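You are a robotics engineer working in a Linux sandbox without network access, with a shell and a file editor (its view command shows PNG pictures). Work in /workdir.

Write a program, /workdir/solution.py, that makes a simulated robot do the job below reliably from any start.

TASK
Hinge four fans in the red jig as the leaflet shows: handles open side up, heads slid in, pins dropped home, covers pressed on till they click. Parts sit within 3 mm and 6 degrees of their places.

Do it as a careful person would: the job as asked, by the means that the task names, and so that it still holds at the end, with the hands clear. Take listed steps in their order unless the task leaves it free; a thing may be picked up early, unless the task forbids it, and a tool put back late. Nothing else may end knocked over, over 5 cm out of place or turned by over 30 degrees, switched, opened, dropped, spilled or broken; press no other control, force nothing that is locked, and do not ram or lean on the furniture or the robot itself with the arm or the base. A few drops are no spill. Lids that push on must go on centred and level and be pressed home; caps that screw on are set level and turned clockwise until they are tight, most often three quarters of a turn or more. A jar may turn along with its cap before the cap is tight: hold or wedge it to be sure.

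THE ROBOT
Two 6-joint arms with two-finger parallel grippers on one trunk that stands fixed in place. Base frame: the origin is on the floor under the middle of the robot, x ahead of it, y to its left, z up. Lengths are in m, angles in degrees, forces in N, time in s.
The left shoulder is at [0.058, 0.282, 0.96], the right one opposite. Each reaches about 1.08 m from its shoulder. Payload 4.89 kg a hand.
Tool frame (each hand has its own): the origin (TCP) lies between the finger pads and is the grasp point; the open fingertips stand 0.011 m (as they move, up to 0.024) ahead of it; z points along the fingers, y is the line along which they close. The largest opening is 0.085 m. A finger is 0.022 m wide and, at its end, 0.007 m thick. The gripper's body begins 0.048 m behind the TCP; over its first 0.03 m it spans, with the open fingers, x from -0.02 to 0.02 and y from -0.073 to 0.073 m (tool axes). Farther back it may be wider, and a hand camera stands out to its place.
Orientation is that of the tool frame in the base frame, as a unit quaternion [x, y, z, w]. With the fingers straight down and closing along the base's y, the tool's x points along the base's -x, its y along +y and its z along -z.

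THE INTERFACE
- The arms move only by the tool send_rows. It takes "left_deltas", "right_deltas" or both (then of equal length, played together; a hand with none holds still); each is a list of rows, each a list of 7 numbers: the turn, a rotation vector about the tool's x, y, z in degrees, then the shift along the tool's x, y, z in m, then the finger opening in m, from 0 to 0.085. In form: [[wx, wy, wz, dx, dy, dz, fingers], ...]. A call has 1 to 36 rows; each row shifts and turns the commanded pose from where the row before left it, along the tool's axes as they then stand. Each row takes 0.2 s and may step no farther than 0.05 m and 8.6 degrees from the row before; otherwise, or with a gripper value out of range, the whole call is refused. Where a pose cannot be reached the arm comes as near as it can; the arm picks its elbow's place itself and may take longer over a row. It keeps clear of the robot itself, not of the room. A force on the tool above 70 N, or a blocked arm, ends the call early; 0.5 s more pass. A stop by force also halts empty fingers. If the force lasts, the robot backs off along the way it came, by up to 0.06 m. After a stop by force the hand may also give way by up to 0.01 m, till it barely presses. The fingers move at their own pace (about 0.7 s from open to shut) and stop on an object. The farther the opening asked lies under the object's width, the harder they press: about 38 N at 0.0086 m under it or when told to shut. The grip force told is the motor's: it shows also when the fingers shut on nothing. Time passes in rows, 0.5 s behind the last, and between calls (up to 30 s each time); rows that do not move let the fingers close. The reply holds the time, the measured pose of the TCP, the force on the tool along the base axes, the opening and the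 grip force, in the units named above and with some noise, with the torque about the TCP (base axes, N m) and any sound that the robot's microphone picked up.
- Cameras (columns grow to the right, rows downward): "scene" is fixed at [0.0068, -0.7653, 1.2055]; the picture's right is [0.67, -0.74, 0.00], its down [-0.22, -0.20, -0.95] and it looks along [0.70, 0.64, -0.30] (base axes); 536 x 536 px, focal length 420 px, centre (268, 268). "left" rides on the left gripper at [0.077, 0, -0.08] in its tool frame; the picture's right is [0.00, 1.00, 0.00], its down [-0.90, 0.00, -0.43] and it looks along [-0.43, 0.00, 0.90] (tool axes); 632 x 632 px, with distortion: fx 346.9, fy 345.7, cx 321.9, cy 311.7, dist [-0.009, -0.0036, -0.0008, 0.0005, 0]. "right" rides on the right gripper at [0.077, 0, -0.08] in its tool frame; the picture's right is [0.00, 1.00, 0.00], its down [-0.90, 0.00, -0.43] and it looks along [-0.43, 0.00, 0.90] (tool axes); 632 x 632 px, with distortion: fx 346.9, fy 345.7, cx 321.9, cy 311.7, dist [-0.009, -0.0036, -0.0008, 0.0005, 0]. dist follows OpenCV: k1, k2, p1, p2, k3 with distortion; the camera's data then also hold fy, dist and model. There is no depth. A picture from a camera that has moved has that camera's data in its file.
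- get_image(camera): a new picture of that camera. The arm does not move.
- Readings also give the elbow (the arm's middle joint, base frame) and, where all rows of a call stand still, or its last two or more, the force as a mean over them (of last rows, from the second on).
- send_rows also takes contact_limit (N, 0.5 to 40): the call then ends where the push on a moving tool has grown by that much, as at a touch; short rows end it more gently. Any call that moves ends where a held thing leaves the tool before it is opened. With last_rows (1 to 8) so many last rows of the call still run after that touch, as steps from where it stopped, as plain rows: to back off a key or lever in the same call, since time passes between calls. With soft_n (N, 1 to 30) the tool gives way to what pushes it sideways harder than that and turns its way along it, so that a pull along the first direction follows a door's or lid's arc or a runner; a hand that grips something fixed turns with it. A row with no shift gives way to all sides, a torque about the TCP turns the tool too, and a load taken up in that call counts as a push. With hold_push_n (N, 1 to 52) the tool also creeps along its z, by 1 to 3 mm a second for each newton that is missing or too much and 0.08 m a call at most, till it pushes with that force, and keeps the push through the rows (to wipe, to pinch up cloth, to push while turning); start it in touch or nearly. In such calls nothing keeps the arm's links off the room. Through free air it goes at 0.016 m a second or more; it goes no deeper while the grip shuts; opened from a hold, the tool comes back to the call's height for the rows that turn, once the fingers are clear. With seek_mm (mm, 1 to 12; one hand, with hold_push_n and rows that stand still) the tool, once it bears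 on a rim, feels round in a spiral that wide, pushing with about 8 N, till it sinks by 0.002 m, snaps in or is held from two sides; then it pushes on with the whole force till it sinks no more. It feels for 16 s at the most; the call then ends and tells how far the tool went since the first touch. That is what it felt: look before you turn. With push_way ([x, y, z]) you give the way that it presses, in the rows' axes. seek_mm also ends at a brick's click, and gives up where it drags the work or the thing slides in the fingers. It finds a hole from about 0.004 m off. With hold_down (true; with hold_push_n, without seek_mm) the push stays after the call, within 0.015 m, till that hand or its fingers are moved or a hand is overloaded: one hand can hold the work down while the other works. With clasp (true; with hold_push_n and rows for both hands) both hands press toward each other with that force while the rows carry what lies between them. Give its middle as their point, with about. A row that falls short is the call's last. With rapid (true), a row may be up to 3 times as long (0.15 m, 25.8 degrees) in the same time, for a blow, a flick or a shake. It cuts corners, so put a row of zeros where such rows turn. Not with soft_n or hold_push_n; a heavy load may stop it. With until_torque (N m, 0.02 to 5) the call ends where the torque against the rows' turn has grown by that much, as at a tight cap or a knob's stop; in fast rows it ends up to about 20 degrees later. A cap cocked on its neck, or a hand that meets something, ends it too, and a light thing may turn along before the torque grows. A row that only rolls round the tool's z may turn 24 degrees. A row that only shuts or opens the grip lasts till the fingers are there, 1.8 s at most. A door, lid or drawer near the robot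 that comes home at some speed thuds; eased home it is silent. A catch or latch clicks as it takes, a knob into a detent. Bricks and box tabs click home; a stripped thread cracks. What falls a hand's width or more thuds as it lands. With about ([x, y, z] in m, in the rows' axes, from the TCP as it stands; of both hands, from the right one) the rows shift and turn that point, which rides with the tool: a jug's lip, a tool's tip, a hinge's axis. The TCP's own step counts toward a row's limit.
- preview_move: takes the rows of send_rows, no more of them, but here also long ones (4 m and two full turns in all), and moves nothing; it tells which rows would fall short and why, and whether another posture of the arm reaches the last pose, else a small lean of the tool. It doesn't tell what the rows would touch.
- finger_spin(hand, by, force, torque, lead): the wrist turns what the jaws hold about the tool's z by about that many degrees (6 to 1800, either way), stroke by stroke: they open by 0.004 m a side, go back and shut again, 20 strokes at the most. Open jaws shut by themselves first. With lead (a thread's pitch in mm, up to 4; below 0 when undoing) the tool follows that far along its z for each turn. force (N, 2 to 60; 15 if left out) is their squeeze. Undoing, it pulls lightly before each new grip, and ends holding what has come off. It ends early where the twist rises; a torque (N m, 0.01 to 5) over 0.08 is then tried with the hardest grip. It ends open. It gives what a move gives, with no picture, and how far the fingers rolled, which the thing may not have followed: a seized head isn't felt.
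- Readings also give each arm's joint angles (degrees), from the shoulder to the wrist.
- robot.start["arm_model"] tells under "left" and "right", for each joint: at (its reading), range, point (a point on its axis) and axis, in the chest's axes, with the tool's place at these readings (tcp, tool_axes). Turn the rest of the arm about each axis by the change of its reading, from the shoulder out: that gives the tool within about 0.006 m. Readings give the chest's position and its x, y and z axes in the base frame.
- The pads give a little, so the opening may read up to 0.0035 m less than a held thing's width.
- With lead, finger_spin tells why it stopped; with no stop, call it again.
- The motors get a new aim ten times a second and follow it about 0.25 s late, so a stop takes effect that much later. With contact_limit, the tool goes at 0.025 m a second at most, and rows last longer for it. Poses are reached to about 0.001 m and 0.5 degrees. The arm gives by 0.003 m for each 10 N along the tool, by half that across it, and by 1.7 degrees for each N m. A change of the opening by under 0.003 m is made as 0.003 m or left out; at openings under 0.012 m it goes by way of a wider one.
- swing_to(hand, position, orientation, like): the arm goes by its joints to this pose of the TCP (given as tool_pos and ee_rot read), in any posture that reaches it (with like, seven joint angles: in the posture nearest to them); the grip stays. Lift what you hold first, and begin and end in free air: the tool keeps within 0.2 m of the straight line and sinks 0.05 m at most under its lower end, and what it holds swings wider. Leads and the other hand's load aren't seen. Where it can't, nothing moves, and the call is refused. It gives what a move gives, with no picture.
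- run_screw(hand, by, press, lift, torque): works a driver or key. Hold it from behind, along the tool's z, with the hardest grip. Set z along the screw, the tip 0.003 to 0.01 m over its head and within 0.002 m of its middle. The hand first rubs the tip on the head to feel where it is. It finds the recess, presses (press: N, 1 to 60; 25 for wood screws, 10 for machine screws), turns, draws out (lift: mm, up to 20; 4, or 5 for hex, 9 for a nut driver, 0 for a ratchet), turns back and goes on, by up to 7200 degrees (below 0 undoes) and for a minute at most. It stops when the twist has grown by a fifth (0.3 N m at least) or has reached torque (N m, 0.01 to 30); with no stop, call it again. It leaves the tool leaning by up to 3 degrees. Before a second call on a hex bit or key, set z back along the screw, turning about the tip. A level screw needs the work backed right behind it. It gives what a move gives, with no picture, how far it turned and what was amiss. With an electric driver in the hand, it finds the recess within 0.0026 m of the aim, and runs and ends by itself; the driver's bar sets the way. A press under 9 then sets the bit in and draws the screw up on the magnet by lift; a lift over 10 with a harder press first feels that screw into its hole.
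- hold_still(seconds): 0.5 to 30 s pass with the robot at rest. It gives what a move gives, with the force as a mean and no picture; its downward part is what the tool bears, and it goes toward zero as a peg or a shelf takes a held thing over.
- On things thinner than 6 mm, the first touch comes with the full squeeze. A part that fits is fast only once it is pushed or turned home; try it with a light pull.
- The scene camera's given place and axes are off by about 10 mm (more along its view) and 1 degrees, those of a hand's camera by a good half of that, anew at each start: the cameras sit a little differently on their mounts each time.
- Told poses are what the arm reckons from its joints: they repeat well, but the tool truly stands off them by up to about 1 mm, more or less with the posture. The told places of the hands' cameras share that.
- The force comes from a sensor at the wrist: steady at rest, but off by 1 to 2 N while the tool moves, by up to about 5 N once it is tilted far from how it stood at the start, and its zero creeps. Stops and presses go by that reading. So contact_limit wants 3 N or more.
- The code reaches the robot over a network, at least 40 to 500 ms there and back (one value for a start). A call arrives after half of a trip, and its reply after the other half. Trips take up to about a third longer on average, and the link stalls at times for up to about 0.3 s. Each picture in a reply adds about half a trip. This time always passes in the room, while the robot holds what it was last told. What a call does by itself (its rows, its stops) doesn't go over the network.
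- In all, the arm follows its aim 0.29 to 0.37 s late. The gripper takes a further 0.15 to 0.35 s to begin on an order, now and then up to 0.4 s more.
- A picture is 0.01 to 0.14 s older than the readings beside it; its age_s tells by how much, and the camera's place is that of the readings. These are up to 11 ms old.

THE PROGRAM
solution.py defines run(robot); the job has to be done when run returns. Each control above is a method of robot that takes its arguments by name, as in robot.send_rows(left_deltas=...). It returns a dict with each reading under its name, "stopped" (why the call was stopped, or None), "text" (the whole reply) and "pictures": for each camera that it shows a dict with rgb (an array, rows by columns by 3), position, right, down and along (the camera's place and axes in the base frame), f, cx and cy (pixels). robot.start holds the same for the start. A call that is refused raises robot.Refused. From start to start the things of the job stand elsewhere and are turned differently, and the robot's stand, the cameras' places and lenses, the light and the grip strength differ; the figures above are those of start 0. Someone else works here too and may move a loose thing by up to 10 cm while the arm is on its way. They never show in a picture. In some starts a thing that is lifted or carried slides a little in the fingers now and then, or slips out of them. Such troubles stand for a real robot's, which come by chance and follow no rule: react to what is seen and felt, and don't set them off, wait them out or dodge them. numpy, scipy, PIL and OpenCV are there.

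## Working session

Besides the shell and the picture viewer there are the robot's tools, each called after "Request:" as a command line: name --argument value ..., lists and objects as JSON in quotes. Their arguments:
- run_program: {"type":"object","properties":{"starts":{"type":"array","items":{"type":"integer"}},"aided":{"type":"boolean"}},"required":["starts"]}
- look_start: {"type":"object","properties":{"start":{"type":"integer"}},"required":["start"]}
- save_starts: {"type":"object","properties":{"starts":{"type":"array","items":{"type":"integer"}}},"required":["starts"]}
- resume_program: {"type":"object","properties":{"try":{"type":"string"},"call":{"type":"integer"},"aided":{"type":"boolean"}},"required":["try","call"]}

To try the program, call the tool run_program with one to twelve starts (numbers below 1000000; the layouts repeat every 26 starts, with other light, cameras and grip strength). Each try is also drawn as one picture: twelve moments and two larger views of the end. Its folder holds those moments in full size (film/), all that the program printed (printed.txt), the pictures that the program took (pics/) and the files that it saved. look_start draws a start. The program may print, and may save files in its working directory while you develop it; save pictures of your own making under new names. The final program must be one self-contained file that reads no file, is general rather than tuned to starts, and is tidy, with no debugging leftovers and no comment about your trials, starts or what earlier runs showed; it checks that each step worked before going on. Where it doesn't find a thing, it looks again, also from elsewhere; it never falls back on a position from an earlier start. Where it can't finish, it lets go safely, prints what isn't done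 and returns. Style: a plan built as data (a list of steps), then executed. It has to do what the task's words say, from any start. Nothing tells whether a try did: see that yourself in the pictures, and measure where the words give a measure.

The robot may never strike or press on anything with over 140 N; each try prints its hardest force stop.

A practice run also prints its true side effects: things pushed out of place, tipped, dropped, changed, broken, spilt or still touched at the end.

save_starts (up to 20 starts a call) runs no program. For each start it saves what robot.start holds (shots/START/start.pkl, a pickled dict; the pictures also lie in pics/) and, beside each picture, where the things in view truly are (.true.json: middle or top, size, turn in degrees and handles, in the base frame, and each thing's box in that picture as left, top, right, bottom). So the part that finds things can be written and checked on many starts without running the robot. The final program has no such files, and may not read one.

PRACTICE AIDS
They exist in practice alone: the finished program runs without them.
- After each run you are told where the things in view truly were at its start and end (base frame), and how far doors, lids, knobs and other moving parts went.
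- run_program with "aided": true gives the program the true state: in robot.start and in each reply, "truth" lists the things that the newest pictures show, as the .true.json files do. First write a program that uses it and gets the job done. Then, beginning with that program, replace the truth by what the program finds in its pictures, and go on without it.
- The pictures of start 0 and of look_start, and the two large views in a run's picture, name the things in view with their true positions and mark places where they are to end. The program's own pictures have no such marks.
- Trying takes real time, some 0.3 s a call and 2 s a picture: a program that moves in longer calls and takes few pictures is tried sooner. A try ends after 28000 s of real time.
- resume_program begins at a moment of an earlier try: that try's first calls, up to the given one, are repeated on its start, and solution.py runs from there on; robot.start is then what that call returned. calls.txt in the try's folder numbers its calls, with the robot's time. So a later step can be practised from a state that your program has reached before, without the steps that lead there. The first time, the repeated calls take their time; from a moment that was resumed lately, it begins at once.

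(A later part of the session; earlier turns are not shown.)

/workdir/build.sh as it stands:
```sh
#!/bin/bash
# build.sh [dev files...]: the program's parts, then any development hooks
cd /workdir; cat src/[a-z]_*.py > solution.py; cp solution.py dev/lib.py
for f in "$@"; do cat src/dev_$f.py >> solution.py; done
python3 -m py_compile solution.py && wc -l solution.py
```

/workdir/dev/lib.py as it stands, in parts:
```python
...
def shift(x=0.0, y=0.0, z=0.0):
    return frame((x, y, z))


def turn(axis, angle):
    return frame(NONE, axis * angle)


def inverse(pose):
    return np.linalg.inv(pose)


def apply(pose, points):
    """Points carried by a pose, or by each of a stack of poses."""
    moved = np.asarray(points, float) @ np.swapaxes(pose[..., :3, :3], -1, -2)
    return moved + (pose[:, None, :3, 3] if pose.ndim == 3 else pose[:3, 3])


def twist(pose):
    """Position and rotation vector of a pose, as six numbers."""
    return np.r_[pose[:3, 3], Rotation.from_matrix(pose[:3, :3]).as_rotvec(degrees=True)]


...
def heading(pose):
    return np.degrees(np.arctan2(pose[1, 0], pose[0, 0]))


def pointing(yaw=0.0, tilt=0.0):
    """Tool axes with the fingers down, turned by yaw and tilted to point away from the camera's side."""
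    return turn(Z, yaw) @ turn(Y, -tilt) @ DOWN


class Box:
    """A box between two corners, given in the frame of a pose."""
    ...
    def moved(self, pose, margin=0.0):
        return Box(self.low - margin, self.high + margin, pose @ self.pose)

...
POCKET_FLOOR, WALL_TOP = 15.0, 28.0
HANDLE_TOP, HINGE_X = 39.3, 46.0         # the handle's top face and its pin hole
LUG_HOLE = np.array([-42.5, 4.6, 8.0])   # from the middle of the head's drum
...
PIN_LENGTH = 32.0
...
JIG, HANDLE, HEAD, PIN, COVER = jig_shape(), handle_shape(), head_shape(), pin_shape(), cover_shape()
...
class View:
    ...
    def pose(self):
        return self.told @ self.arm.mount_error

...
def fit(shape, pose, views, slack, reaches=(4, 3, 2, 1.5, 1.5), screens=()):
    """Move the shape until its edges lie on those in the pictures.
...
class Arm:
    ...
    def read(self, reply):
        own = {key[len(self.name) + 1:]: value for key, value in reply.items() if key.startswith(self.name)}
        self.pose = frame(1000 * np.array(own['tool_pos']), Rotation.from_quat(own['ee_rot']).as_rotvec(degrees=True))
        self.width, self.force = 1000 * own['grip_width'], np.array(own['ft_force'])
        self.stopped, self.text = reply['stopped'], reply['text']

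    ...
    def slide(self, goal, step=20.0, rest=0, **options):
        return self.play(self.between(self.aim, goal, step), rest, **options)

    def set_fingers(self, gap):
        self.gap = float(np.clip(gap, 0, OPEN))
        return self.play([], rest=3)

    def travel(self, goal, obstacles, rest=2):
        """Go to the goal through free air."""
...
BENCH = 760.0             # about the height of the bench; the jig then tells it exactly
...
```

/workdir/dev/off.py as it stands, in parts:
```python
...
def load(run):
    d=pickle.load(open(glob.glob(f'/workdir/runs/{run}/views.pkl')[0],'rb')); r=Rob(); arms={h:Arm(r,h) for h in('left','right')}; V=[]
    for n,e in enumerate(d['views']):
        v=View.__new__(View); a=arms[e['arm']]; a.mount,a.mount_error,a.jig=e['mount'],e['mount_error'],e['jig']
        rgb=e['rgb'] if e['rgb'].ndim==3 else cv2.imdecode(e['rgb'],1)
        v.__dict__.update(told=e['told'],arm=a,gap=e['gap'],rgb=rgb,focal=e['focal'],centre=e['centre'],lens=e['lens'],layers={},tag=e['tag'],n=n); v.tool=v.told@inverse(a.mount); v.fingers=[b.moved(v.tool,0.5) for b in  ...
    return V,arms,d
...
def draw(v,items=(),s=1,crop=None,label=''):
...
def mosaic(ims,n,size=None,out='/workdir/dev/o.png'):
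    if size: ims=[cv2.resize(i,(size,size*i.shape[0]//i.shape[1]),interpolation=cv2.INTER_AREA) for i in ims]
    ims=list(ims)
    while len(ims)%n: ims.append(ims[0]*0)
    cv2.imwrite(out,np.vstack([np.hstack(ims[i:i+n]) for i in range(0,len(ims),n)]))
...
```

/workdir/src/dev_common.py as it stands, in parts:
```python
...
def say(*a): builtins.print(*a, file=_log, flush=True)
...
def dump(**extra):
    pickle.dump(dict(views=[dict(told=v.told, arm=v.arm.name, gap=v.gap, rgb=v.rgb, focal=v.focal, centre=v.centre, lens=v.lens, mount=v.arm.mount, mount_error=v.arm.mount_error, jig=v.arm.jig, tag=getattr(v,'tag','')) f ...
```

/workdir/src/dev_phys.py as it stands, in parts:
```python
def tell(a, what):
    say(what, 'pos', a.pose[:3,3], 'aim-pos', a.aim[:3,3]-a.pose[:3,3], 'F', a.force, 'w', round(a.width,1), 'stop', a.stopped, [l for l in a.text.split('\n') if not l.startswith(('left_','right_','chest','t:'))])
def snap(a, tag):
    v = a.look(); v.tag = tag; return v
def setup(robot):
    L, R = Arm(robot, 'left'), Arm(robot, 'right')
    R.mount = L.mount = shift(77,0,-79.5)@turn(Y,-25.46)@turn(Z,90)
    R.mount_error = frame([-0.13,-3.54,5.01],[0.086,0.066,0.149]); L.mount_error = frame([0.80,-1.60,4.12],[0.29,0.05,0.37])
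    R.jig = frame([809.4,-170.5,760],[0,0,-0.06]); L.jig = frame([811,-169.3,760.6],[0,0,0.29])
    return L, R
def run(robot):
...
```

```bash
cd /workdir; cat src/e_find.py src/dev_common.py src/dev_phys.py src/dev_survey.py; cat dev/off.py
```

```text
# ---------------------------------------------------------------------------- finding things

BENCH = 760.0             # about the height of the bench; the jig then tells it exactly


def spot_jig(views):
    """Where the red plate roughly lies, or None."""
    sheet = Sheet((800, -100, BENCH + 12), 500, 700, 5.0)
    votes = sum((2 * red - 1) * seen for red, seen in (sheet.laid(view, 'redness') for view in views))
    x, y = np.meshgrid(span(250, sheet.cell), span(250, sheet.cell))
    half = (PLATE.high - PLATE.low) / 2
    edge = np.maximum(np.abs(x) - half[0], np.abs(y) - half[1])
    pattern = np.select([edge < 0, edge < 25], [1, -1]).astype(np.float32)
    tries = [(cv2.minMaxLoc(cv2.filter2D(np.sign(votes), -1, rotated(pattern, yaw))), yaw) for yaw in span(40, 2)]
    (_, best, _, (column, row)), yaw = max(tries, key=lambda t: t[0][1])
    if best < 0.5 * np.abs(pattern).sum():
        return None
    return shift(*sheet.points[row, column, :2], BENCH) @ turn(Z, yaw) @ shift(-PLATE.low[0] - half[0])


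def fit_jig_roughly(pose, view):
    """The jig in one picture, from a guess that may be a finger's width off."""
    pose = hunt(JIG, pose, [view], grid(span(18, 3), span(18, 3), span(16, 8), [0], [0], span(3, 1.5)), 3.0)
    pose = hunt(JIG, pose, [view], grid(span(4, 2), span(3, 1.5), span(6, 3), span(1, 1), span(1, 1), span(1, 0.5)))
    return fit(JIG, pose, [view], np.array([20, 20, 20, 2, 2, 4]), (5, 4, 3, 2, 1.5, 1.5))


def calibrate(arm, views, guess):
    """Find how the camera truly sits on the hand, as that which makes the jig stand still in all pictures."""
    fits = [(view, fit_jig_roughly(guess, view)) for view in views]
    fits = [(view, inverse(view.pose) @ found.pose) for view, found in fits if found.score > 0.8]
    if len(fits) < 4:
        return False
    corners = PLATE.corners()

    def misfit(x):
        jig = apply(guess @ frame(x[:3], x[3:6]), corners)
        gaps = [apply(view.told @ frame(x[6:9], x[9:]) @ seen, corners) - jig for view, seen in fits]
        return np.r_[np.ravel(gaps), 0.05 * x[6:], jig[0, 2] - BENCH]

    x = least_squares(misfit, np.zeros(12), loss='soft_l1', f_scale=0.5).x
    arm.mount_error = frame(x[6:9], x[9:])
    jig = fit(JIG, guess @ frame(x[:3], x[3:6]), views, np.array([5, 5, 5, 1, 1, 1]), (2, 1.5, 1.5))
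    arm.jig = jig.pose
    return jig.score > 0.75


def bar(x, y, start, end, radius):
    """Distance from a round-ended bar along x, below zero inside."""
    return np.hypot(x - np.clip(x, start, end), y) - radius


def handle_marks(x, y):
    top, hole = bar(x, y, -46, 46, 10.5), bar(x, y, HINGE_X, HINGE_X, 3.9)
    return np.select([hole < 0, (np.abs(x + 18) < 33) & (np.abs(y) < 4.3), top < 0, top < 4], [-3, -1.2, 1, -0.4])


def head_marks(x, y):
    lug, hole = bar(x, y, 0, 12, 7.0), np.hypot(x, y)
    return np.select([hole < 2.2, hole < 3.4, lug < 0, (lug < 7) & (x < 6)], [-14, 0, 1, -0.25])


def pin_marks(x, y):
    return np.select([np.hypot(x, y) < 3.3, np.hypot(x, y) < 4.5, np.hypot(x, y) < 9], [1, 0, -0.2])


def cover_marks(x, y):
    top = bar(x, y, -46, 46, 10.3)
    return np.select([top < 0, top < 2, top < 10], [1, 0, -1])


# A kind of part: its shape; the light and dark marks on a level face of it, with that face's
# middle in the part's frame and its size; the turns to try; how high the part rests on the bench.
Kind = namedtuple('Kind', 'name shape marks middle size turns height')
HANDLES = Kind('handle', HANDLE, handle_marks, (0, 0, HANDLE_TOP), 62, np.arange(0, 360, 5), 0.0)
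HEADS = Kind('head', HEAD, head_marks, LUG_HOLE, 22, np.arange(0, 360, 15), 32.0)
PINS = Kind('pin', PIN, pin_marks, NONE, 10, [0], 36.0)
COVERS = Kind('cover', COVER, cover_marks, NONE, 68, np.arange(-90, 90, 5), 17.0)


def likely_places(kind, views, middle, half_x, half_y, count):
    """Poses, the best first, at which the pictures show something like the kind's marks."""
    cell = 1.0 if kind.size < 30 else 1.5
    sheet = Sheet(np.add(middle, (0, 0, kind.height + kind.middle[2])), half_x + kind.size, half_y + kind.size, cell)
    layers = [sheet.laid(view, 'grey') for view in views]
    picture = sum(np.sqrt(grey) * seen for grey, seen in layers) / np.maximum(sum(seen for _, seen in layers), 1)
    picture = picture.astype(np.float32)
    axis = cell * span(round(kind.size / cell), 1)
    pattern = kind.marks(*np.meshgrid(axis, axis)).astype(np.float32)
    best, best_turn = np.zeros_like(picture), np.zeros_like(picture)
    for yaw in kind.turns:
        turned = rotated(pattern, yaw)
        weights = np.abs(turned) / np.abs(turned).sum()
        mean, square = cv2.filter2D(picture, -1, weights), cv2.filter2D(picture ** 2, -1, weights)
        signed = turned / np.abs(turned).sum() - weights * turned.sum() / np.abs(turned).sum()
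        likeness = cv2.filter2D(picture, -1, signed) / np.sqrt(np.maximum(square - mean ** 2, 0) + 1.0)
        best_turn[likeness > best] = yaw
        best = np.maximum(best, likeness)
    best[(np.abs(sheet.points[..., :2] - middle[:2]) > (half_x, half_y)).any(-1)] = 0
    places = []
    while len(places) < count and best.max() > 0.3:
        row, column = np.unravel_index(best.argmax(), best.shape)
        places.append((shift(*sheet.points[row, column]) @ turn(Z, best_turn[row, column]) @ shift(*-np.array(kind.middle)), best.max()))
        cv2.circle(best, (int(column), int(row)), int(14 / cell), 0, -1)
    return places


import pickle, builtins, time
np.set_printoptions(precision=2, suppress=True, linewidth=200)
_log = open('out.txt', 'w')
def say(*a): builtins.print(*a, file=_log, flush=True)
_views = []
_look = Arm.look
def _logged(self):
    v = _look(self); v.n = len(_views); v.gap = self.width; _views.append(v); return v
Arm.look = _logged
def dump(**extra):
    pickle.dump(dict(views=[dict(told=v.told, arm=v.arm.name, gap=v.gap, rgb=v.rgb, focal=v.focal, centre=v.centre, lens=v.lens, mount=v.arm.mount, mount_error=v.arm.mount_error, jig=v.arm.jig, tag=getattr(v,'tag','')) for v in _views], **extra), open('views.pkl', 'wb'))
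def tell(a, what):
    say(what, 'pos', a.pose[:3,3], 'aim-pos', a.aim[:3,3]-a.pose[:3,3], 'F', a.force, 'w', round(a.width,1), 'stop', a.stopped, [l for l in a.text.split('\n') if not l.startswith(('left_','right_','chest','t:'))])
def snap(a, tag):
    v = a.look(); v.tag = tag; return v
def setup(robot):
    L, R = Arm(robot, 'left'), Arm(robot, 'right')
    R.mount = L.mount = shift(77,0,-79.5)@turn(Y,-25.46)@turn(Z,90)
    R.mount_error = frame([-0.13,-3.54,5.01],[0.086,0.066,0.149]); L.mount_error = frame([0.80,-1.60,4.12],[0.29,0.05,0.37])
    R.jig = frame([809.4,-170.5,760],[0,0,-0.06]); L.jig = frame([811,-169.3,760.6],[0,0,0.29])
    return L, R
def run(robot):
    L, R = setup(robot); a = R; J = a.jig
    obs = [Box((400,-2000,0),(2000,2000,BENCH+45)), Box((0,-176,0),(3,244,300),J@shift(176,0,4)@turn(Y,30))]
    L.travel(L.home, obs)
    # handle
    P = shift(914,118,760); G = shift(-10,0,HANDLE_TOP+5) @ pointing(0,25)
    a.gap = 40; a.travel(a.drawn_in(shift(z=50)@P@G), obs); v = snap(a,'handle'); f = fit(HANDLE,P,[v],np.array([3,3,.5,.3,.3,3])); P = f.pose; say(twist(P), f.score)
    a.slide(P@G, rest=1); tell(a,'at'); a.set_fingers(0); tell(a,'shut')
    a.slide(a.drawn_in(shift(z=50)@P@G)); goal = J@shift(0,-45,POCKET_FLOOR)
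    a.travel(shift(z=45)@goal@G, obs); a.slide(shift(z=17)@goal@G, rest=2); tell(a,'hover')
    v = snap(a,'held'); f = fit(HANDLE,v.tool@inverse(G),[v],np.array([4,.7,4,1,5,1])); say('held', twist(G@inverse(v.tool)@f.pose), f.score); G = inverse(f.pose)@v.tool
    fj = fit(JIG,J,[v],np.array([1,1,.5,.1,.1,.2]),screens=[b.moved(f.pose,1) for b in HANDLE.solids]); say('jig', twist(inverse(J)@fj.pose), fj.score, fj.count); goal = fj.pose@shift(0,-45,POCKET_FLOOR)
    a.slide(shift(z=14)@goal@G, rest=1); tell(a,'over')
    a.slide(shift(z=-1.5)@goal@G, step=4, contact_limit=8); tell(a,'down'); say('left', twist(inverse(goal@G)@a.pose))
    a.play([], rest=2); tell(a,'rest'); a.set_fingers(36); tell(a,'open'); a.slide(shift(z=50)@a.aim, rest=2); tell(a,'up')
    v = snap(a,'seated'); f = fit(HANDLE,goal,[v],np.array([2,2,2,1,1,1])); say('seated', twist(inverse(goal)@f.pose), f.score); H = f.pose
    # head
    P = shift(792.3,-412.4,792)@turn(Z,-2); G = shift(0,0,10) @ pointing(0,10)
    a.gap = 72; a.travel(shift(z=60)@P@G, obs); v = snap(a,'head'); f = fit(HEAD,P,[v],np.array([3,3,1,.5,2,3])); P = f.pose; say(twist(P), f.score)
    a.slide(P@G, rest=1); tell(a,'at'); a.set_fingers(0); tell(a,'shut'); a.slide(shift(z=70)@P@G)
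    goal = H@shift(HINGE_X-LUG_HOLE[0],-LUG_HOLE[1],19.3); out = shift(24,0,0)
    a.travel(shift(z=70)@goal@out@G, obs); a.slide(shift(z=14)@goal@out@G, rest=2); tell(a,'hover')
    v = snap(a,'held'); f = fit(HEAD,v.tool@inverse(G),[v],np.array([4,.7,4,1,5,1])); say('held', twist(G@inverse(v.tool)@f.pose), f.score); G = inverse(f.pose)@v.tool
    fh = fit(HANDLE,H,[v],np.array([1,1,.5,.3,.3,.5])); say('handle', twist(inverse(H)@fh.pose), fh.score); H = fh.pose; goal = H@shift(HINGE_X-LUG_HOLE[0],-LUG_HOLE[1],19.3)
    a.slide(shift(z=-1)@goal@out@G, step=4, contact_limit=5); tell(a,'down'); say('left', twist(inverse(goal@out)@a.pose@inverse(G)))
    a.slide(shift(z=.5)@goal@out@G, rest=2); tell(a,'level'); snap(a,'before slide'); say('left', twist(inverse(goal@out)@a.pose@inverse(G)))
    a.slide(goal@shift(-3,0,.5)@G, step=4, contact_limit=6); tell(a,'slid'); say('left', twist(inverse(goal)@a.pose@inverse(G))); snap(a,'slid')
    a.slide(goal@shift(0,0,.3)@G, rest=2); tell(a,'back'); say('left', twist(inverse(goal)@a.pose@inverse(G)))
    a.set_fingers(68); tell(a,'open'); a.slide(shift(z=60)@a.aim, rest=2); v = snap(a,'joined')
    fh = fit(HANDLE,H,[v],np.array([1,1,.5,.3,.3,.5])); f = fit(HEAD,goal,[v],np.array([2,2,1,1,2,2]),screens=[b.moved(H,.3) for b in HANDLE.solids]); say('handle', twist(inverse(H)@fh.pose), fh.score, 'head', twist(inverse(goal)@f.pose), f.score)
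    a.gap = 85; a.travel(a.viewpoint(apply(H,(HINGE_X,0,39)),170,0,-25), obs); snap(a,'hole')
    dump(H=H)
def run(robot):
    L, R = Arm(robot, 'left'), Arm(robot, 'right')
    bench = [Box((400,-2000,0),(2000,2000,BENCH+70))]
    for a in (L, R): a.travel(a.home, bench); a.look().tag = 'home'
    R.travel(shift(620,-170,1120) @ pointing(), bench)
    v = R.look(); v.tag = 'first'
    jig = spot_jig([v]); say('jig', twist(jig))
    obs = bench + [Box((165,-300,0),(400,330,290), jig), Box((-100,520,0),(120,760,260), jig)]
    def shots(a, lst, tag):
        out = []
        for t, d, yaw, tilt in lst:
            T = a.viewpoint(apply(jig, t), d, yaw, tilt); T2 = a.drawn_in(T); c = a.clearance([T2], OPEN, obs)[0]
            say(a.name, tag, t, d, yaw, tilt, 'drawn', round(apart(T, T2)[0]), 'clear', round(c), 'tcp', T2[:3,3])
            if c < 10: continue
            try: a.travel(T2, obs)
            except Trouble as e: say(e); continue
            v = a.look(); v.tag = tag; out.append(v)
        return out
    for a in (R, L):
        s = a.side
        vs = shots(a, [((20,s*50,10),d,s*yaw,tilt) for d,yaw,tilt in ((300,0,0),(270,0,30),(260,45,10),(250,-40,-12),(260,-45,30),(250,-90,5),(250,-130,10))], 'jig')
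        t0 = time.time(); ok = calibrate(a, vs, jig); say(a.name, ok, twist(a.mount_error), a.jig is not None and twist(a.jig), time.time()-t0)
        jig = a.jig
        if a is R:
            shots(a, [((-140,0,30),230,0,-15), ((-140,-60,30),200,0,10), ((0,-300,30),300,0,0), ((-30,-300,30),280,0,-20), ((60,-300,30),260,0,5), ((180,0,100),400,0,20)], 'zone')
        else:
            shots(a, [((-80,330,20),300,0,-10), ((100,300,30),330,0,5), ((100,420,30),360,0,5), ((150,330,30),300,0,15), ((-40,450,30),370,0,0), ((100,330,30),300,-45,5), ((0,650,120),380,0,10), ((0,650,120),380,60,10)], 'zone')
        a.travel(a.home, obs)
    dump()
import sys,pickle,glob,json; sys.path.insert(0,'/workdir/dev')
from lib import *
np.set_printoptions(precision=2,suppress=True,linewidth=200)
class Rob:
    def __init__(s,n=0): s.start=pickle.load(open(f'/workdir/shots/{n%26}/start.pkl','rb'))
def load(run):
    d=pickle.load(open(glob.glob(f'/workdir/runs/{run}/views.pkl')[0],'rb')); r=Rob(); arms={h:Arm(r,h) for h in('left','right')}; V=[]
    for n,e in enumerate(d['views']):
        v=View.__new__(View); a=arms[e['arm']]; a.mount,a.mount_error,a.jig=e['mount'],e['mount_error'],e['jig']
        rgb=e['rgb'] if e['rgb'].ndim==3 else cv2.imdecode(e['rgb'],1)
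        v.__dict__.update(told=e['told'],arm=a,gap=e['gap'],rgb=rgb,focal=e['focal'],centre=e['centre'],lens=e['lens'],layers={},tag=e['tag'],n=n); v.tool=v.told@inverse(a.mount); v.fingers=[b.moved(v.tool,0.5) for b in finger_boxes(v.gap)]; V.append(v)
    return V,arms,d
def truth(s):
    th={}
    for f in glob.glob(f'/workdir/shots/{s%26}/pics/*.true.json'):
        for t in json.load(open(f))['things']: th[(t['name'],tuple(t['centre']))]=t
    return {k:[(np.array(t['centre'])*1000,t['yaw']) for kk,t in sorted(th.items()) if kk[0]==n] for k,n in dict(handle='open fan handle',head='loose fan head',pin='hinge pin',cover='grey handle cover').items()}
def draw(v,items=(),s=1,crop=None,label=''):
    im=cv2.resize(v.rgb[:,:,::-1],None,fx=s,fy=s,interpolation=cv2.INTER_CUBIC); c=None
    for shape,pose in items:
        P,px,n,sd=v.edges(shape,pose)
        if not len(P): continue
        off,ct=v.nearest_edges(shape.layer,px,n,sd,1.5); c=px.mean(0) if c is None else c
        for q,o,k in zip(px,off,ct): cv2.circle(im,tuple(np.round(((q+.5)*s-.5)*16).astype(int)),14,(0,255,0) if abs(o)<.7 and k>4 else (0,0,255),-1,shift=4)
    if crop:
        if not np.isscalar(crop): c=v.project(np.array(crop[0],float)); crop=crop[1]
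        c=np.clip(c if c is not None else (316,316),crop/2,632-crop/2); x,y=(c-crop/2).astype(int)*s; im=im[y:y+crop*s,x:x+crop*s]
    im=im[::-1,::-1].copy(); cv2.putText(im,f'{v.n} {v.tag} {label}',(5,15),0,0.5,(0,255,255),1); return im
def mosaic(ims,n,size=None,out='/workdir/dev/o.png'):
    if size: ims=[cv2.resize(i,(size,size*i.shape[0]//i.shape[1]),interpolation=cv2.INTER_AREA) for i in ims]
    ims=list(ims)
    while len(ims)%n: ims.append(ims[0]*0)
    cv2.imwrite(out,np.vstack([np.hstack(ims[i:i+n]) for i in range(0,len(ims),n)]))
def ray(v,uv):
    K=np.array([[v.focal[0],0,v.centre[0]],[0,v.focal[1],v.centre[1]],[0,0,1]]); q=cv2.undistortPoints(np.array(uv,float).reshape(1,1,2),K,v.lens).ravel(); return unit(v.pose[:3,:3]@np.r_[q,1])
def tri(obs):
    A=np.zeros((3,3)); b=np.zeros(3)
    for v,uv in obs: r=ray(v,631-np.array(uv,float)); M=np.eye(3)-np.outer(r,r); A+=M; b+=M@v.pose[:3,3]
    return np.linalg.solve(A,b)
def boxes(v,bs,im=None,s=1):
    im=cv2.resize(v.rgb[:,:,::-1],None,fx=s,fy=s,interpolation=cv2.INTER_CUBIC)
    for b in bs:
        c=b.corners()
        if ((c-v.pose[:3,3])@v.pose[:3,2]).min()<20: continue
        q=((v.project(c)+.5)*s-.5).round().astype(int)
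        for i in range(8):
            for k in(1,2,4):
                if not i&k: cv2.line(im,tuple(q[i]),tuple(q[i|k]),(0,255,0),1,cv2.LINE_AA)
    return im[::-1,::-1].copy()
```

```bash
cd /workdir; cat dev/mos.py dev/crop.py; ls start0/pics shots/0 shots/0/pics; python3 - <<'E'
import json,glob
for f in glob.glob('/workdir/shots/0/pics/*.true.json'):
    d=json.load(open(f)); print(f, d.keys())
    for t in d['things']: print({k:v for k,v in t.items() if k!='box'})
    break
E
```

```text
import sys,cv2,numpy as np
# mos.py out ncols scale files...
out=sys.argv[1]; n=int(sys.argv[2]); sc=float(sys.argv[3]); ims=[]
for f in sys.argv[4:]:
    rot=f.startswith('R:'); f=f[2:] if rot else f
    im=cv2.imread(f)
    if rot: im=im[::-1,::-1].copy()
    im=cv2.resize(im,(int(632*sc),int(632*sc)),interpolation=cv2.INTER_CUBIC if sc>1 else cv2.INTER_AREA)
    cv2.putText(im,f.split('/')[-1],(5,15),0,0.5,(0,255,255),1); ims.append(im)
while len(ims)%n: ims.append(np.zeros_like(ims[0]))
cv2.imwrite(out,np.vstack([np.hstack(ims[i:i+n]) for i in range(0,len(ims),n)]))
import sys,cv2,numpy as np
# crop.py ncols size  file:cx:cy:w[:gain] ...   (coordinates in the picture turned by 180 degrees)
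n=int(sys.argv[1]); S=int(sys.argv[2]); ims=[]
for a in sys.argv[3:]:
    f,cx,cy,w,*g=a.split(':'); cx,cy,w=int(cx),int(cy),int(w)
    im=cv2.imread(f)[::-1,::-1]; im=cv2.copyMakeBorder(im,300,300,300,300,0)[300+cy-w//2:300+cy+w//2,300+cx-w//2:300+cx+w//2]
    im=cv2.resize(im,(S,S),interpolation=cv2.INTER_CUBIC)
    if g: im=np.clip(im*float(g[0]),0,255).astype(np.uint8)
    cv2.putText(im,f.split('/')[-1],(5,15),0,0.5,(0,255,255),1); ims.append(im)
while len(ims)%n: ims.append(np.zeros_like(ims[0]))
cv2.imwrite('/workdir/dev/o.png',np.vstack([np.hstack(ims[i:i+n]) for i in range(0,len(ims),n)]))
shots/0:
pics
start.pkl

shots/0/pics:
000_left.json
000_left.png
000_left.true.json
000_right.json
000_right.png
000_right.true.json
000_scene.json
000_scene.png
000_scene.true.json

start0/pics:
000_left.json
000_left.png
000_right.json
000_right.png
000_scene.json
000_scene.png
/workdir/shots/0/pics/000_scene.true.json dict_keys(['time_s', 'things'])
{'name': 'open fan handle', 'centre': [0.908, 0.061, 0.779], 'size': [0.113, 0.021, 0.039], 'yaw': 168.0, 'tilt': 0, 'foot_top_z': [0.76, 0.799]}
{'name': 'loose fan head', 'centre': [0.781, -0.412, 0.792], 'size': [0.078, 0.055, 0.056], 'yaw': -2.0, 'tilt': 0, 'foot_top_z': [0.764, 0.82]}
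{'name': 'hinge pin', 'centre': [0.685, -0.184, 0.78], 'size': [0.007, 0.007, 0.032], 'yaw': -80.0, 'tilt': 0, 'foot_top_z': [0.764, 0.796]}
{'name': 'open fan handle', 'centre': [0.914, 0.118, 0.779], 'size': [0.113, 0.021, 0.039], 'yaw': 0.0, 'tilt': 0, 'foot_top_z': [0.76, 0.799]}
{'name': 'loose fan head', 'centre': [0.906, -0.418, 0.792], 'size': [0.078, 0.055, 0.056], 'yaw': -2.0, 'tilt': 0, 'foot_top_z': [0.764, 0.82]}
{'name': 'hinge pin', 'centre': [0.691, -0.224, 0.78], 'size': [0.007, 0.007, 0.032], 'yaw': -80.0, 'tilt': 0, 'foot_top_z': [0.764, 0.796]}
{'name': 'open fan handle', 'centre': [1.023, 0.201, 0.779], 'size': [0.113, 0.021, 0.039], 'yaw': 62.0, 'tilt': 0, 'foot_top_z': [0.76, 0.799]}
{'name': 'loose fan head', 'centre': [0.778, -0.502, 0.792], 'size': [0.078, 0.055, 0.056], 'yaw': -2.0, 'tilt': 0, 'foot_top_z': [0.764, 0.82]}
{'name': 'hinge pin', 'centre': [0.698, -0.263, 0.78], 'size': [0.007, 0.007, 0.032], 'yaw': -80.0, 'tilt': 0, 'foot_top_z': [0.764, 0.796]}
{'name': 'open fan handle', 'centre': [0.918, 0.305, 0.779], 'size': [0.113, 0.021, 0.039], 'yaw': 175.0, 'tilt': 0, 'foot_top_z': [0.76, 0.799]}
{'name': 'loose fan head', 'centre': [0.902, -0.508, 0.792], 'size': [0.078, 0.055, 0.056], 'yaw': -2.0, 'tilt': 0, 'foot_top_z': [0.764, 0.82]}
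{'name': 'hinge pin', 'centre': [0.705, -0.303, 0.78], 'size': [0.007, 0.007, 0.032], 'yaw': -80.0, 'tilt': 0, 'foot_top_z': [0.764, 0.796]}
{'name': 'grey handle cover', 'centre': [0.739, 0.076, 0.774], 'size': [0.113, 0.021, 0.006], 'yaw': 2.0, 'tilt': 0, 'foot_top_z': [0.771, 0.777]}
{'name': 'grey handle cover', 'centre': [0.738, 0.127, 0.774], 'size': [0.113, 0.021, 0.006], 'yaw': 2.0, 'tilt': 0, 'foot_top_z': [0.771, 0.777]}
{'name': 'grey handle cover', 'centre': [0.736, 0.178, 0.774], 'size': [0.113, 0.021, 0.006], 'yaw': 2.0, 'tilt': 0, 'foot_top_z': [0.771, 0.777]}
{'name': 'grey handle cover', 'centre': [0.735, 0.229, 0.774], 'size': [0.113, 0.021, 0.006], 'yaw': 1.0, 'tilt': 0, 'foot_top_z': [0.771, 0.777]}
```

View /workdir/runs/011_start0/film.png

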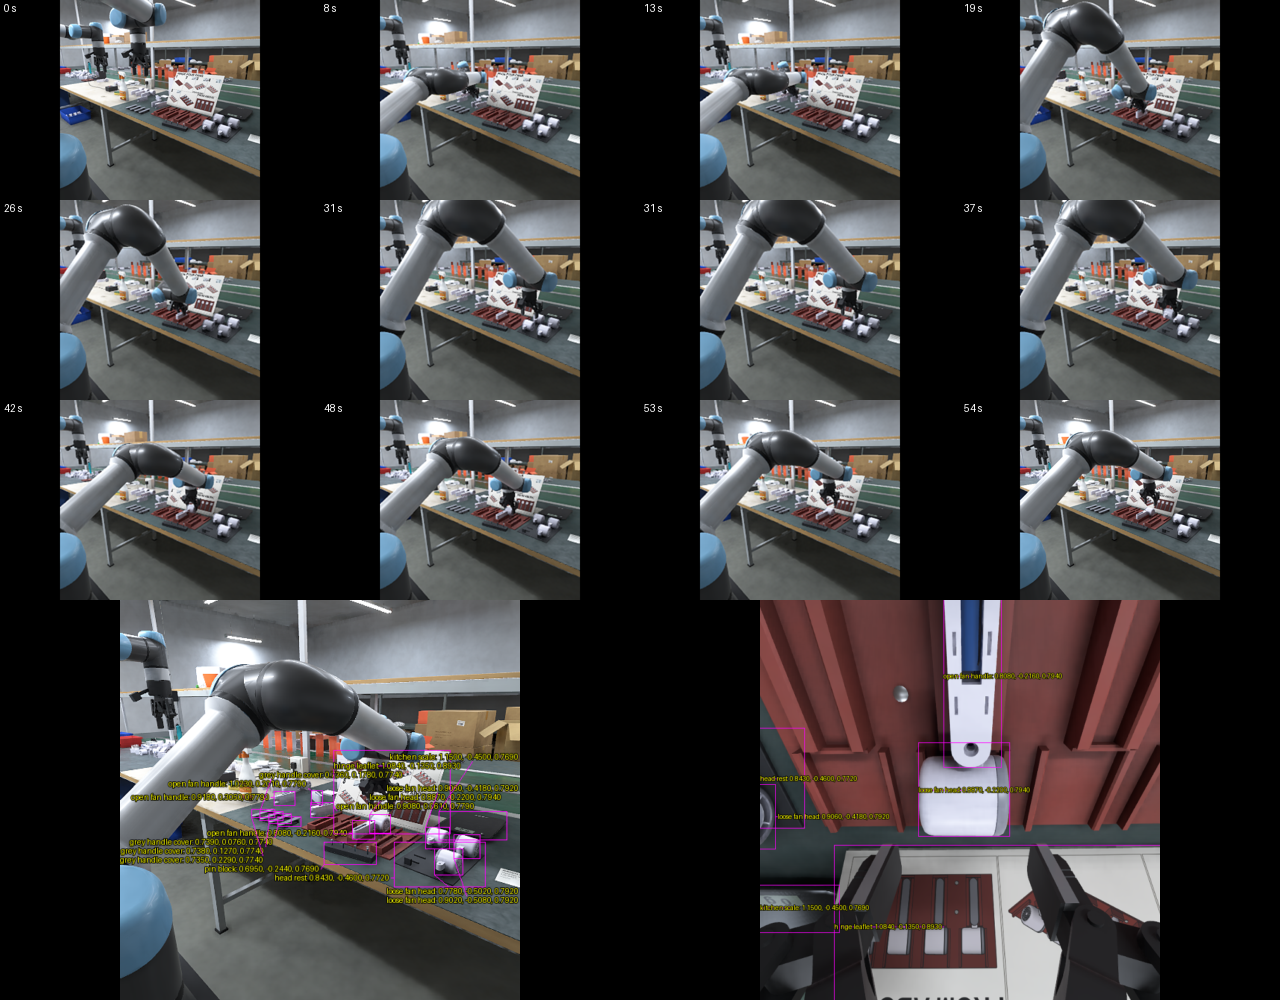

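```bash
cd /workdir; P=runs/011_start0/pics; python3 dev/mos.py dev/o.png 3 0.75 R:$P/004_right.png R:$P/012_right.png R:$P/022_right.png R:$P/030_right.png R:$P/036_right.png R:$P/041_right.png
```

```text
(no output)
```

View /workdir/dev/o.png

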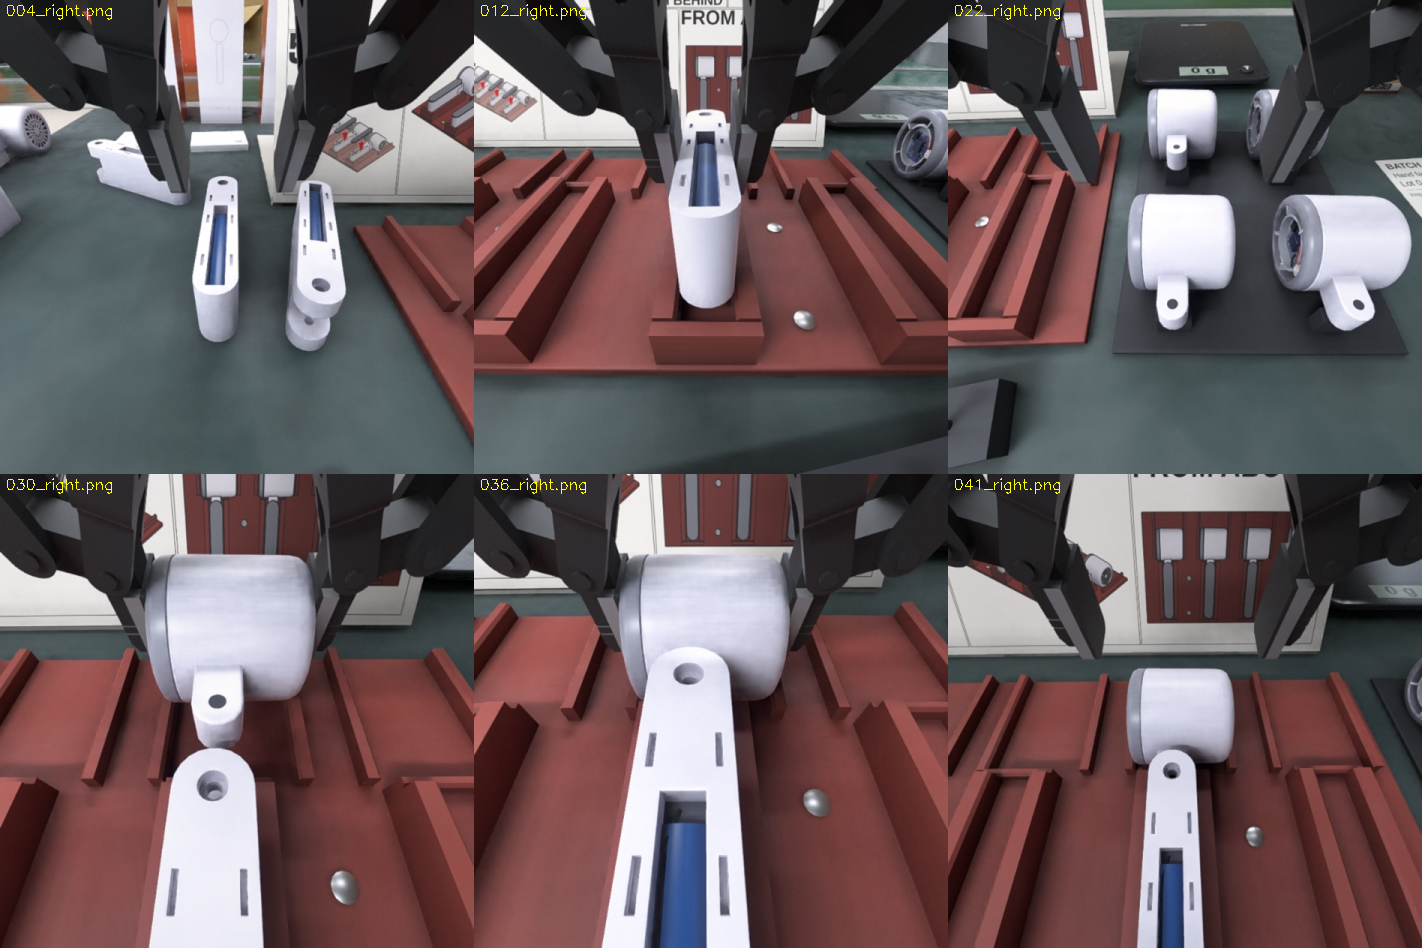

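```bash
cd /workdir; python3 - <<'E'
import pickle
s=pickle.load(open('shots/0/start.pkl','rb')); print(s.keys()); print(s['arm_model']['left']['point'][0], s['arm_model']['right']['point'][0], s['chest position'])
E
python3 - <<'E'
import re
s=open('/workdir/src/dev_phys.py').read()
head=s[:s.index('def run(robot):')]
head=head.replace("def setup(robot):\n","def setup(robot):\n    import pickle\n    s0=pickle.load(open('/workdir/shots/0/start.pkl','rb')) if False else None\n    if 'arm_model' not in robot.start: robot.start['arm_model']={'left':{'point':[[0.0585,0.42,0.0]]},'right':{'point':[[0.0585,-0.42,0.0]]}}; say('no arm model')\n")
open('/workdir/src/dev_setup.py','w').write(head)
E
cat src/dev_setup.py
```

```text
dict_keys(['stopped', 'text', 't', 'left_tool_pos', 'left_ee_rot', 'left_ft_force', 'left_ft_torque', 'left_grip_width', 'left_grip_force', 'left_joint angles', 'left_elbow', 'right_tool_pos', 'right_ee_rot', 'right_ft_force', 'right_ft_torque', 'right_grip_width', 'right_grip_force', 'right_joint angles', 'right_elbow', 'chest position', 'chest axes', 'pictures', 'arm_model'])
[0.06, 0.42, 0.0] [0.06, -0.42, 0.0] [0.0001, 0.0001, 0.9601]
def tell(a, what):
    say(what, 'pos', a.pose[:3,3], 'aim-pos', a.aim[:3,3]-a.pose[:3,3], 'F', a.force, 'w', round(a.width,1), 'stop', a.stopped, [l for l in a.text.split('\n') if not l.startswith(('left_','right_','chest','t:'))])
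def snap(a, tag):
    v = a.look(); v.tag = tag; return v
def setup(robot):
    import pickle
    s0=pickle.load(open('/workdir/shots/0/start.pkl','rb')) if False else None
    if 'arm_model' not in robot.start: robot.start['arm_model']={'left':{'point':[[0.0585,0.42,0.0]]},'right':{'point':[[0.0585,-0.42,0.0]]}}; say('no arm model')
    L, R = Arm(robot, 'left'), Arm(robot, 'right')
    R.mount = L.mount = shift(77,0,-79.5)@turn(Y,-25.46)@turn(Z,90)
    R.mount_error = frame([-0.13,-3.54,5.01],[0.086,0.066,0.149]); L.mount_error = frame([0.80,-1.60,4.12],[0.29,0.05,0.37])
    R.jig = frame([809.4,-170.5,760],[0,0,-0.06]); L.jig = frame([811,-169.3,760.6],[0,0,0.29])
    return L, R
```

```bash
cd /workdir; python3 - <<'E'
s=open('/workdir/src/dev_setup.py').read()
s=s.replace("    import pickle\n    s0=pickle.load(open('/workdir/shots/0/start.pkl','rb')) if False else None\n","").replace("0.0585","0.06")
open('/workdir/src/dev_setup.py','w').write(s)
E
cat > src/dev_pin.py <<'E'
def run(robot):
    try: run2(robot)
    finally: dump()
def run2(robot):
    L, R = setup(robot); a = R; J = a.jig
    obs = [Box((400,-2000,0),(2000,2000,BENCH+65)), Box((0,-176,0),(3,244,300),J@shift(176,0,4)@turn(Y,30))]
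    H = J@shift(-0.6,-45.4,POCKET_FLOOR); joint = shift(HINGE_X-LUG_HOLE[0],-LUG_HOLE[1],19.3)
    def above(H, tag, tilt=15, h=110):
        T = pointing(0,tilt); T = shift(*(apply(H,(HINGE_X,0,HANDLE_TOP+h)) - (T@a.mount@a.mount_error)[:3,3]))@T
        a.slide(T, rest=2); v = snap(a,tag)
        fh = fit(HANDLE,H,[v],np.array([1,1,.5,.3,.3,.5])); f = fit(HEAD,fh.pose@joint,[v],np.array([2,2,1,1,2,2]),screens=[b.moved(H,.3) for b in HANDLE.solids])
        say(tag, 'handle', twist(inverse(J)@fh.pose), fh.score, 'head', twist(inverse(fh.pose@joint)@f.pose), f.score); return fh.pose
    H = above(H, 'hole')
    P = shift(691,-224,796); G = shift(0,0,16)@pointing(0,0)
    a.gap = 20; a.travel(shift(z=40)@P@G, obs); v = snap(a,'pin'); f = fit(PIN,P,[v],np.array([2,2,.3,.5,.5,.01])); say('pin', twist(f.pose), f.score); P = shift(*f.pose[:3,3])
    a.slide(P@G, rest=2); tell(a,'at'); snap(a,'at'); a.set_fingers(0); tell(a,'shut'); snap(a,'shut'); a.slide(shift(z=8)@P@G, step=2, rest=2); tell(a,'lift'); a.slide(shift(z=70)@P@G)
    goal = shift(*apply(H,(HINGE_X,0,HANDLE_TOP+PIN_LENGTH)))
    a.slide(shift(z=25)@goal@G); a.slide(shift(z=4)@goal@G, rest=2); tell(a,'hover')
    v = snap(a,'held'); f = fit(PIN,v.tool@inverse(G),[v],np.array([1,.5,.3,4,4,.01])); say('held', twist(G@inverse(v.tool)@f.pose), f.score)
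    fh = fit(HANDLE,H,[v],np.array([1,1,.5,.3,.3,.5])); say('handle', twist(inverse(H)@fh.pose), fh.score); H = fh.pose
    G = inverse(f.pose)@v.tool; goal = shift(*apply(H,(HINGE_X,0,HANDLE_TOP+PIN_LENGTH)))@turn(Z,heading(f.pose))
    a.slide(shift(z=2)@goal@G, rest=2); tell(a,'over'); snap(a,'over'); say('left', twist(inverse(goal)@a.pose@inverse(G)))
    a.slide(shift(z=-22)@goal@G, step=3, contact_limit=4); tell(a,'down'); say('left', twist(inverse(goal)@a.pose@inverse(G))); snap(a,'down')
E
./build.sh common setup pin
```

```text
766 solution.py
```

Request:
resume_program --try "011_start0" --call 32

```text
start 0: the program ran to its end; ended at 78 s after 17 calls; force stops 0; side effects: hinge pin2 is still touched; picture: runs/012_start0/film.png
truly, at the start (base frame, m): open fan handle middle [0.908, 0.061, 0.779], turned 168.0 degrees; loose fan head middle [0.781, -0.412, 0.792], turned -2.0 degrees; hinge pin middle [0.685, -0.184, 0.78], turned -80.0 degrees; open fan handle middle [0.914, 0.118, 0.779], turned 0.0 degrees; loose fan head middle [0.906, -0.418, 0.792], turned -2.0 degrees; hinge pin middle [0.691, -0.224, 0.78], turned -80.0 degrees; open fan handle middle [1.023, 0.201, 0.779], turned 62.0 degrees; loose fan head middle [0.778, -0.502, 0.792], turned -2.0 degrees; hinge pin middle [0.698, -0.263, 0.78], turned -80.0 degrees; open fan handle middle [0.918, 0.305, 0.779], turned 175.0 degrees; loose fan head middle [0.902, -0.508, 0.792], turned -2.0 degrees; hinge pin middle [0.705, -0.303, 0.78], turned -80.0 degrees; grey handle cover middle [0.739, 0.076, 0.774], turned 2.0 degrees; grey handle cover middle [0.738, 0.127, 0.774], turned 2.0 degrees; grey handle cover middle [0.736, 0.178, 0.774], turned 2.0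 degrees; grey handle cover middle [0.735, 0.229, 0.774], turned 1.0 degrees
truly, at the end (base frame, m): open fan handle middle [0.908, 0.061, 0.779], turned 168.0 degrees; loose fan head middle [0.886, -0.22, 0.794], turned 0.0 degrees; open fan handle middle [0.808, -0.215, 0.794], turned 0.0 degrees; loose fan head middle [0.906, -0.418, 0.792], turned -2.0 degrees; hinge pin middle [0.854, -0.215, 0.809], turned -81.0 degrees; open fan handle middle [1.023, 0.201, 0.779], turned 62.0 degrees; loose fan head middle [0.778, -0.502, 0.792], turned -2.0 degrees; open fan handle middle [0.918, 0.305, 0.779], turned 175.0 degrees; loose fan head middle [0.902, -0.508, 0.792], turned -2.0 degrees; grey handle cover middle [0.739, 0.076, 0.774], turned 2.0 degrees; grey handle cover middle [0.738, 0.127, 0.774], turned 2.0 degrees; grey handle cover middle [0.736, 0.178, 0.774], turned 2.0 degrees; grey handle cover middle [0.735, 0.229, 0.774], turned 1.0 degrees; pin block middle [0.695, -0.244, 0.769], turned -80.0 degrees; hinge leaflet middle [1.084, -0.135, 0.893], turned -90.0 degrees; head rest middle [0.843, -0.46, 0.772], turned -92.0 degrees
truly, parts that move: spray bottle trigger turns from 0 (shut) to 20 (open) degrees: -0 at the start, -0 to -0 on the way, -0 at the end
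```

```bash
cd /workdir; cut -c1-260 runs/012_start0/out.txt; ls runs/012_start0/pics | grep png; cat runs/012_start0/calls.txt | tail -20; cd dev; python3 - <<'E'
from off import *
V,arms,d=load('012_start0')
mosaic([draw(v) for v in V],4,size=420)
E
```

```text
hole handle [ -0.37 -45.31  15.01  -0.01   0.01   0.02] 1.0 head [ 1.07 -0.08 -0.12 -0.17  0.15 -0.6 ] 0.8703703703703703
pin [ 691.65 -224.01  796.01   -0.07   -0.02    0.  ] 0.5952380952380952
at pos [ 692.2 -223.9  811.7] aim-pos [-0.55 -0.11  0.31] F [ 0.1  0.1 -0.3] w 20.0 stop None ["right joints allow a turn about the tool's z of: [170.0, -180.0]"]
shut pos [ 692.2 -223.9  811.8] aim-pos [-0.55 -0.11  0.21] F [-0.1 -0.2  0.2] w 6.8 stop None ["right joints allow a turn about the tool's z of: [170.0, -180.0]"]
lift pos [ 692.  -223.7  819.5] aim-pos [-0.35 -0.31  0.51] F [-0.1 -0.1  0.2] w 6.8 stop None ["right joints allow a turn about the tool's z of: [170.0, -180.0]"]
hover pos [ 854.6 -215.   866.6] aim-pos [ 0.39 -0.83 -0.3 ] F [-0.1  0.   0. ] w 6.8 stop None ["right joints allow a turn about the tool's z of: [170.0, -180.0]"]
held [-0.12  0.2  -0.02 -1.38 -0.7   0.  ] 0.9240506329113924
handle [-0.09 -0.09 -0.16  0.    0.    0.02] 0.9587628865979382
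over pos [ 855.4 -216.2  864.6] aim-pos [-0.17 -0.29 -0.45] F [ 0.5 -0.4 -0.5] w 6.8 stop None ["right joints allow a turn about the tool's z of: [170.0, -180.0]"]
left [ 0.21  0.82  2.69  0.06 -0.18 -0.01]
down pos [ 854.9 -216.2  840. ] aim-pos [ 0.33 -0.29  0.15] F [ 0.5 -0.4 -0.1] w 6.8 stop None ["right joints allow a turn about the tool's z of: [170.0, -180.0]"]
left [ -0.26   0.29 -22.15  -0.01  -0.24   0.02]
042_right.png
044_right.png
047_right.png
049_right.png
051_right.png
058_right.png
060_right.png
062_right.png
30 51.4 s send_rows
31 53.5 s send_rows
32 53.7 s get_image
33 55.7 s send_rows
34 55.9 s get_image
35 59.5 s send_rows
36 59.8 s get_image
37 61.6 s send_rows
38 61.8 s get_image
39 63.8 s send_rows
40 64.1 s get_image
41 66.5 s send_rows
42 68.1 s send_rows
43 70.7 s send_rows
44 72.4 s send_rows
45 72.7 s get_image
46 74.2 s send_rows
47 74.5 s get_image
48 77.3 s send_rows
49 77.5 s get_image
```

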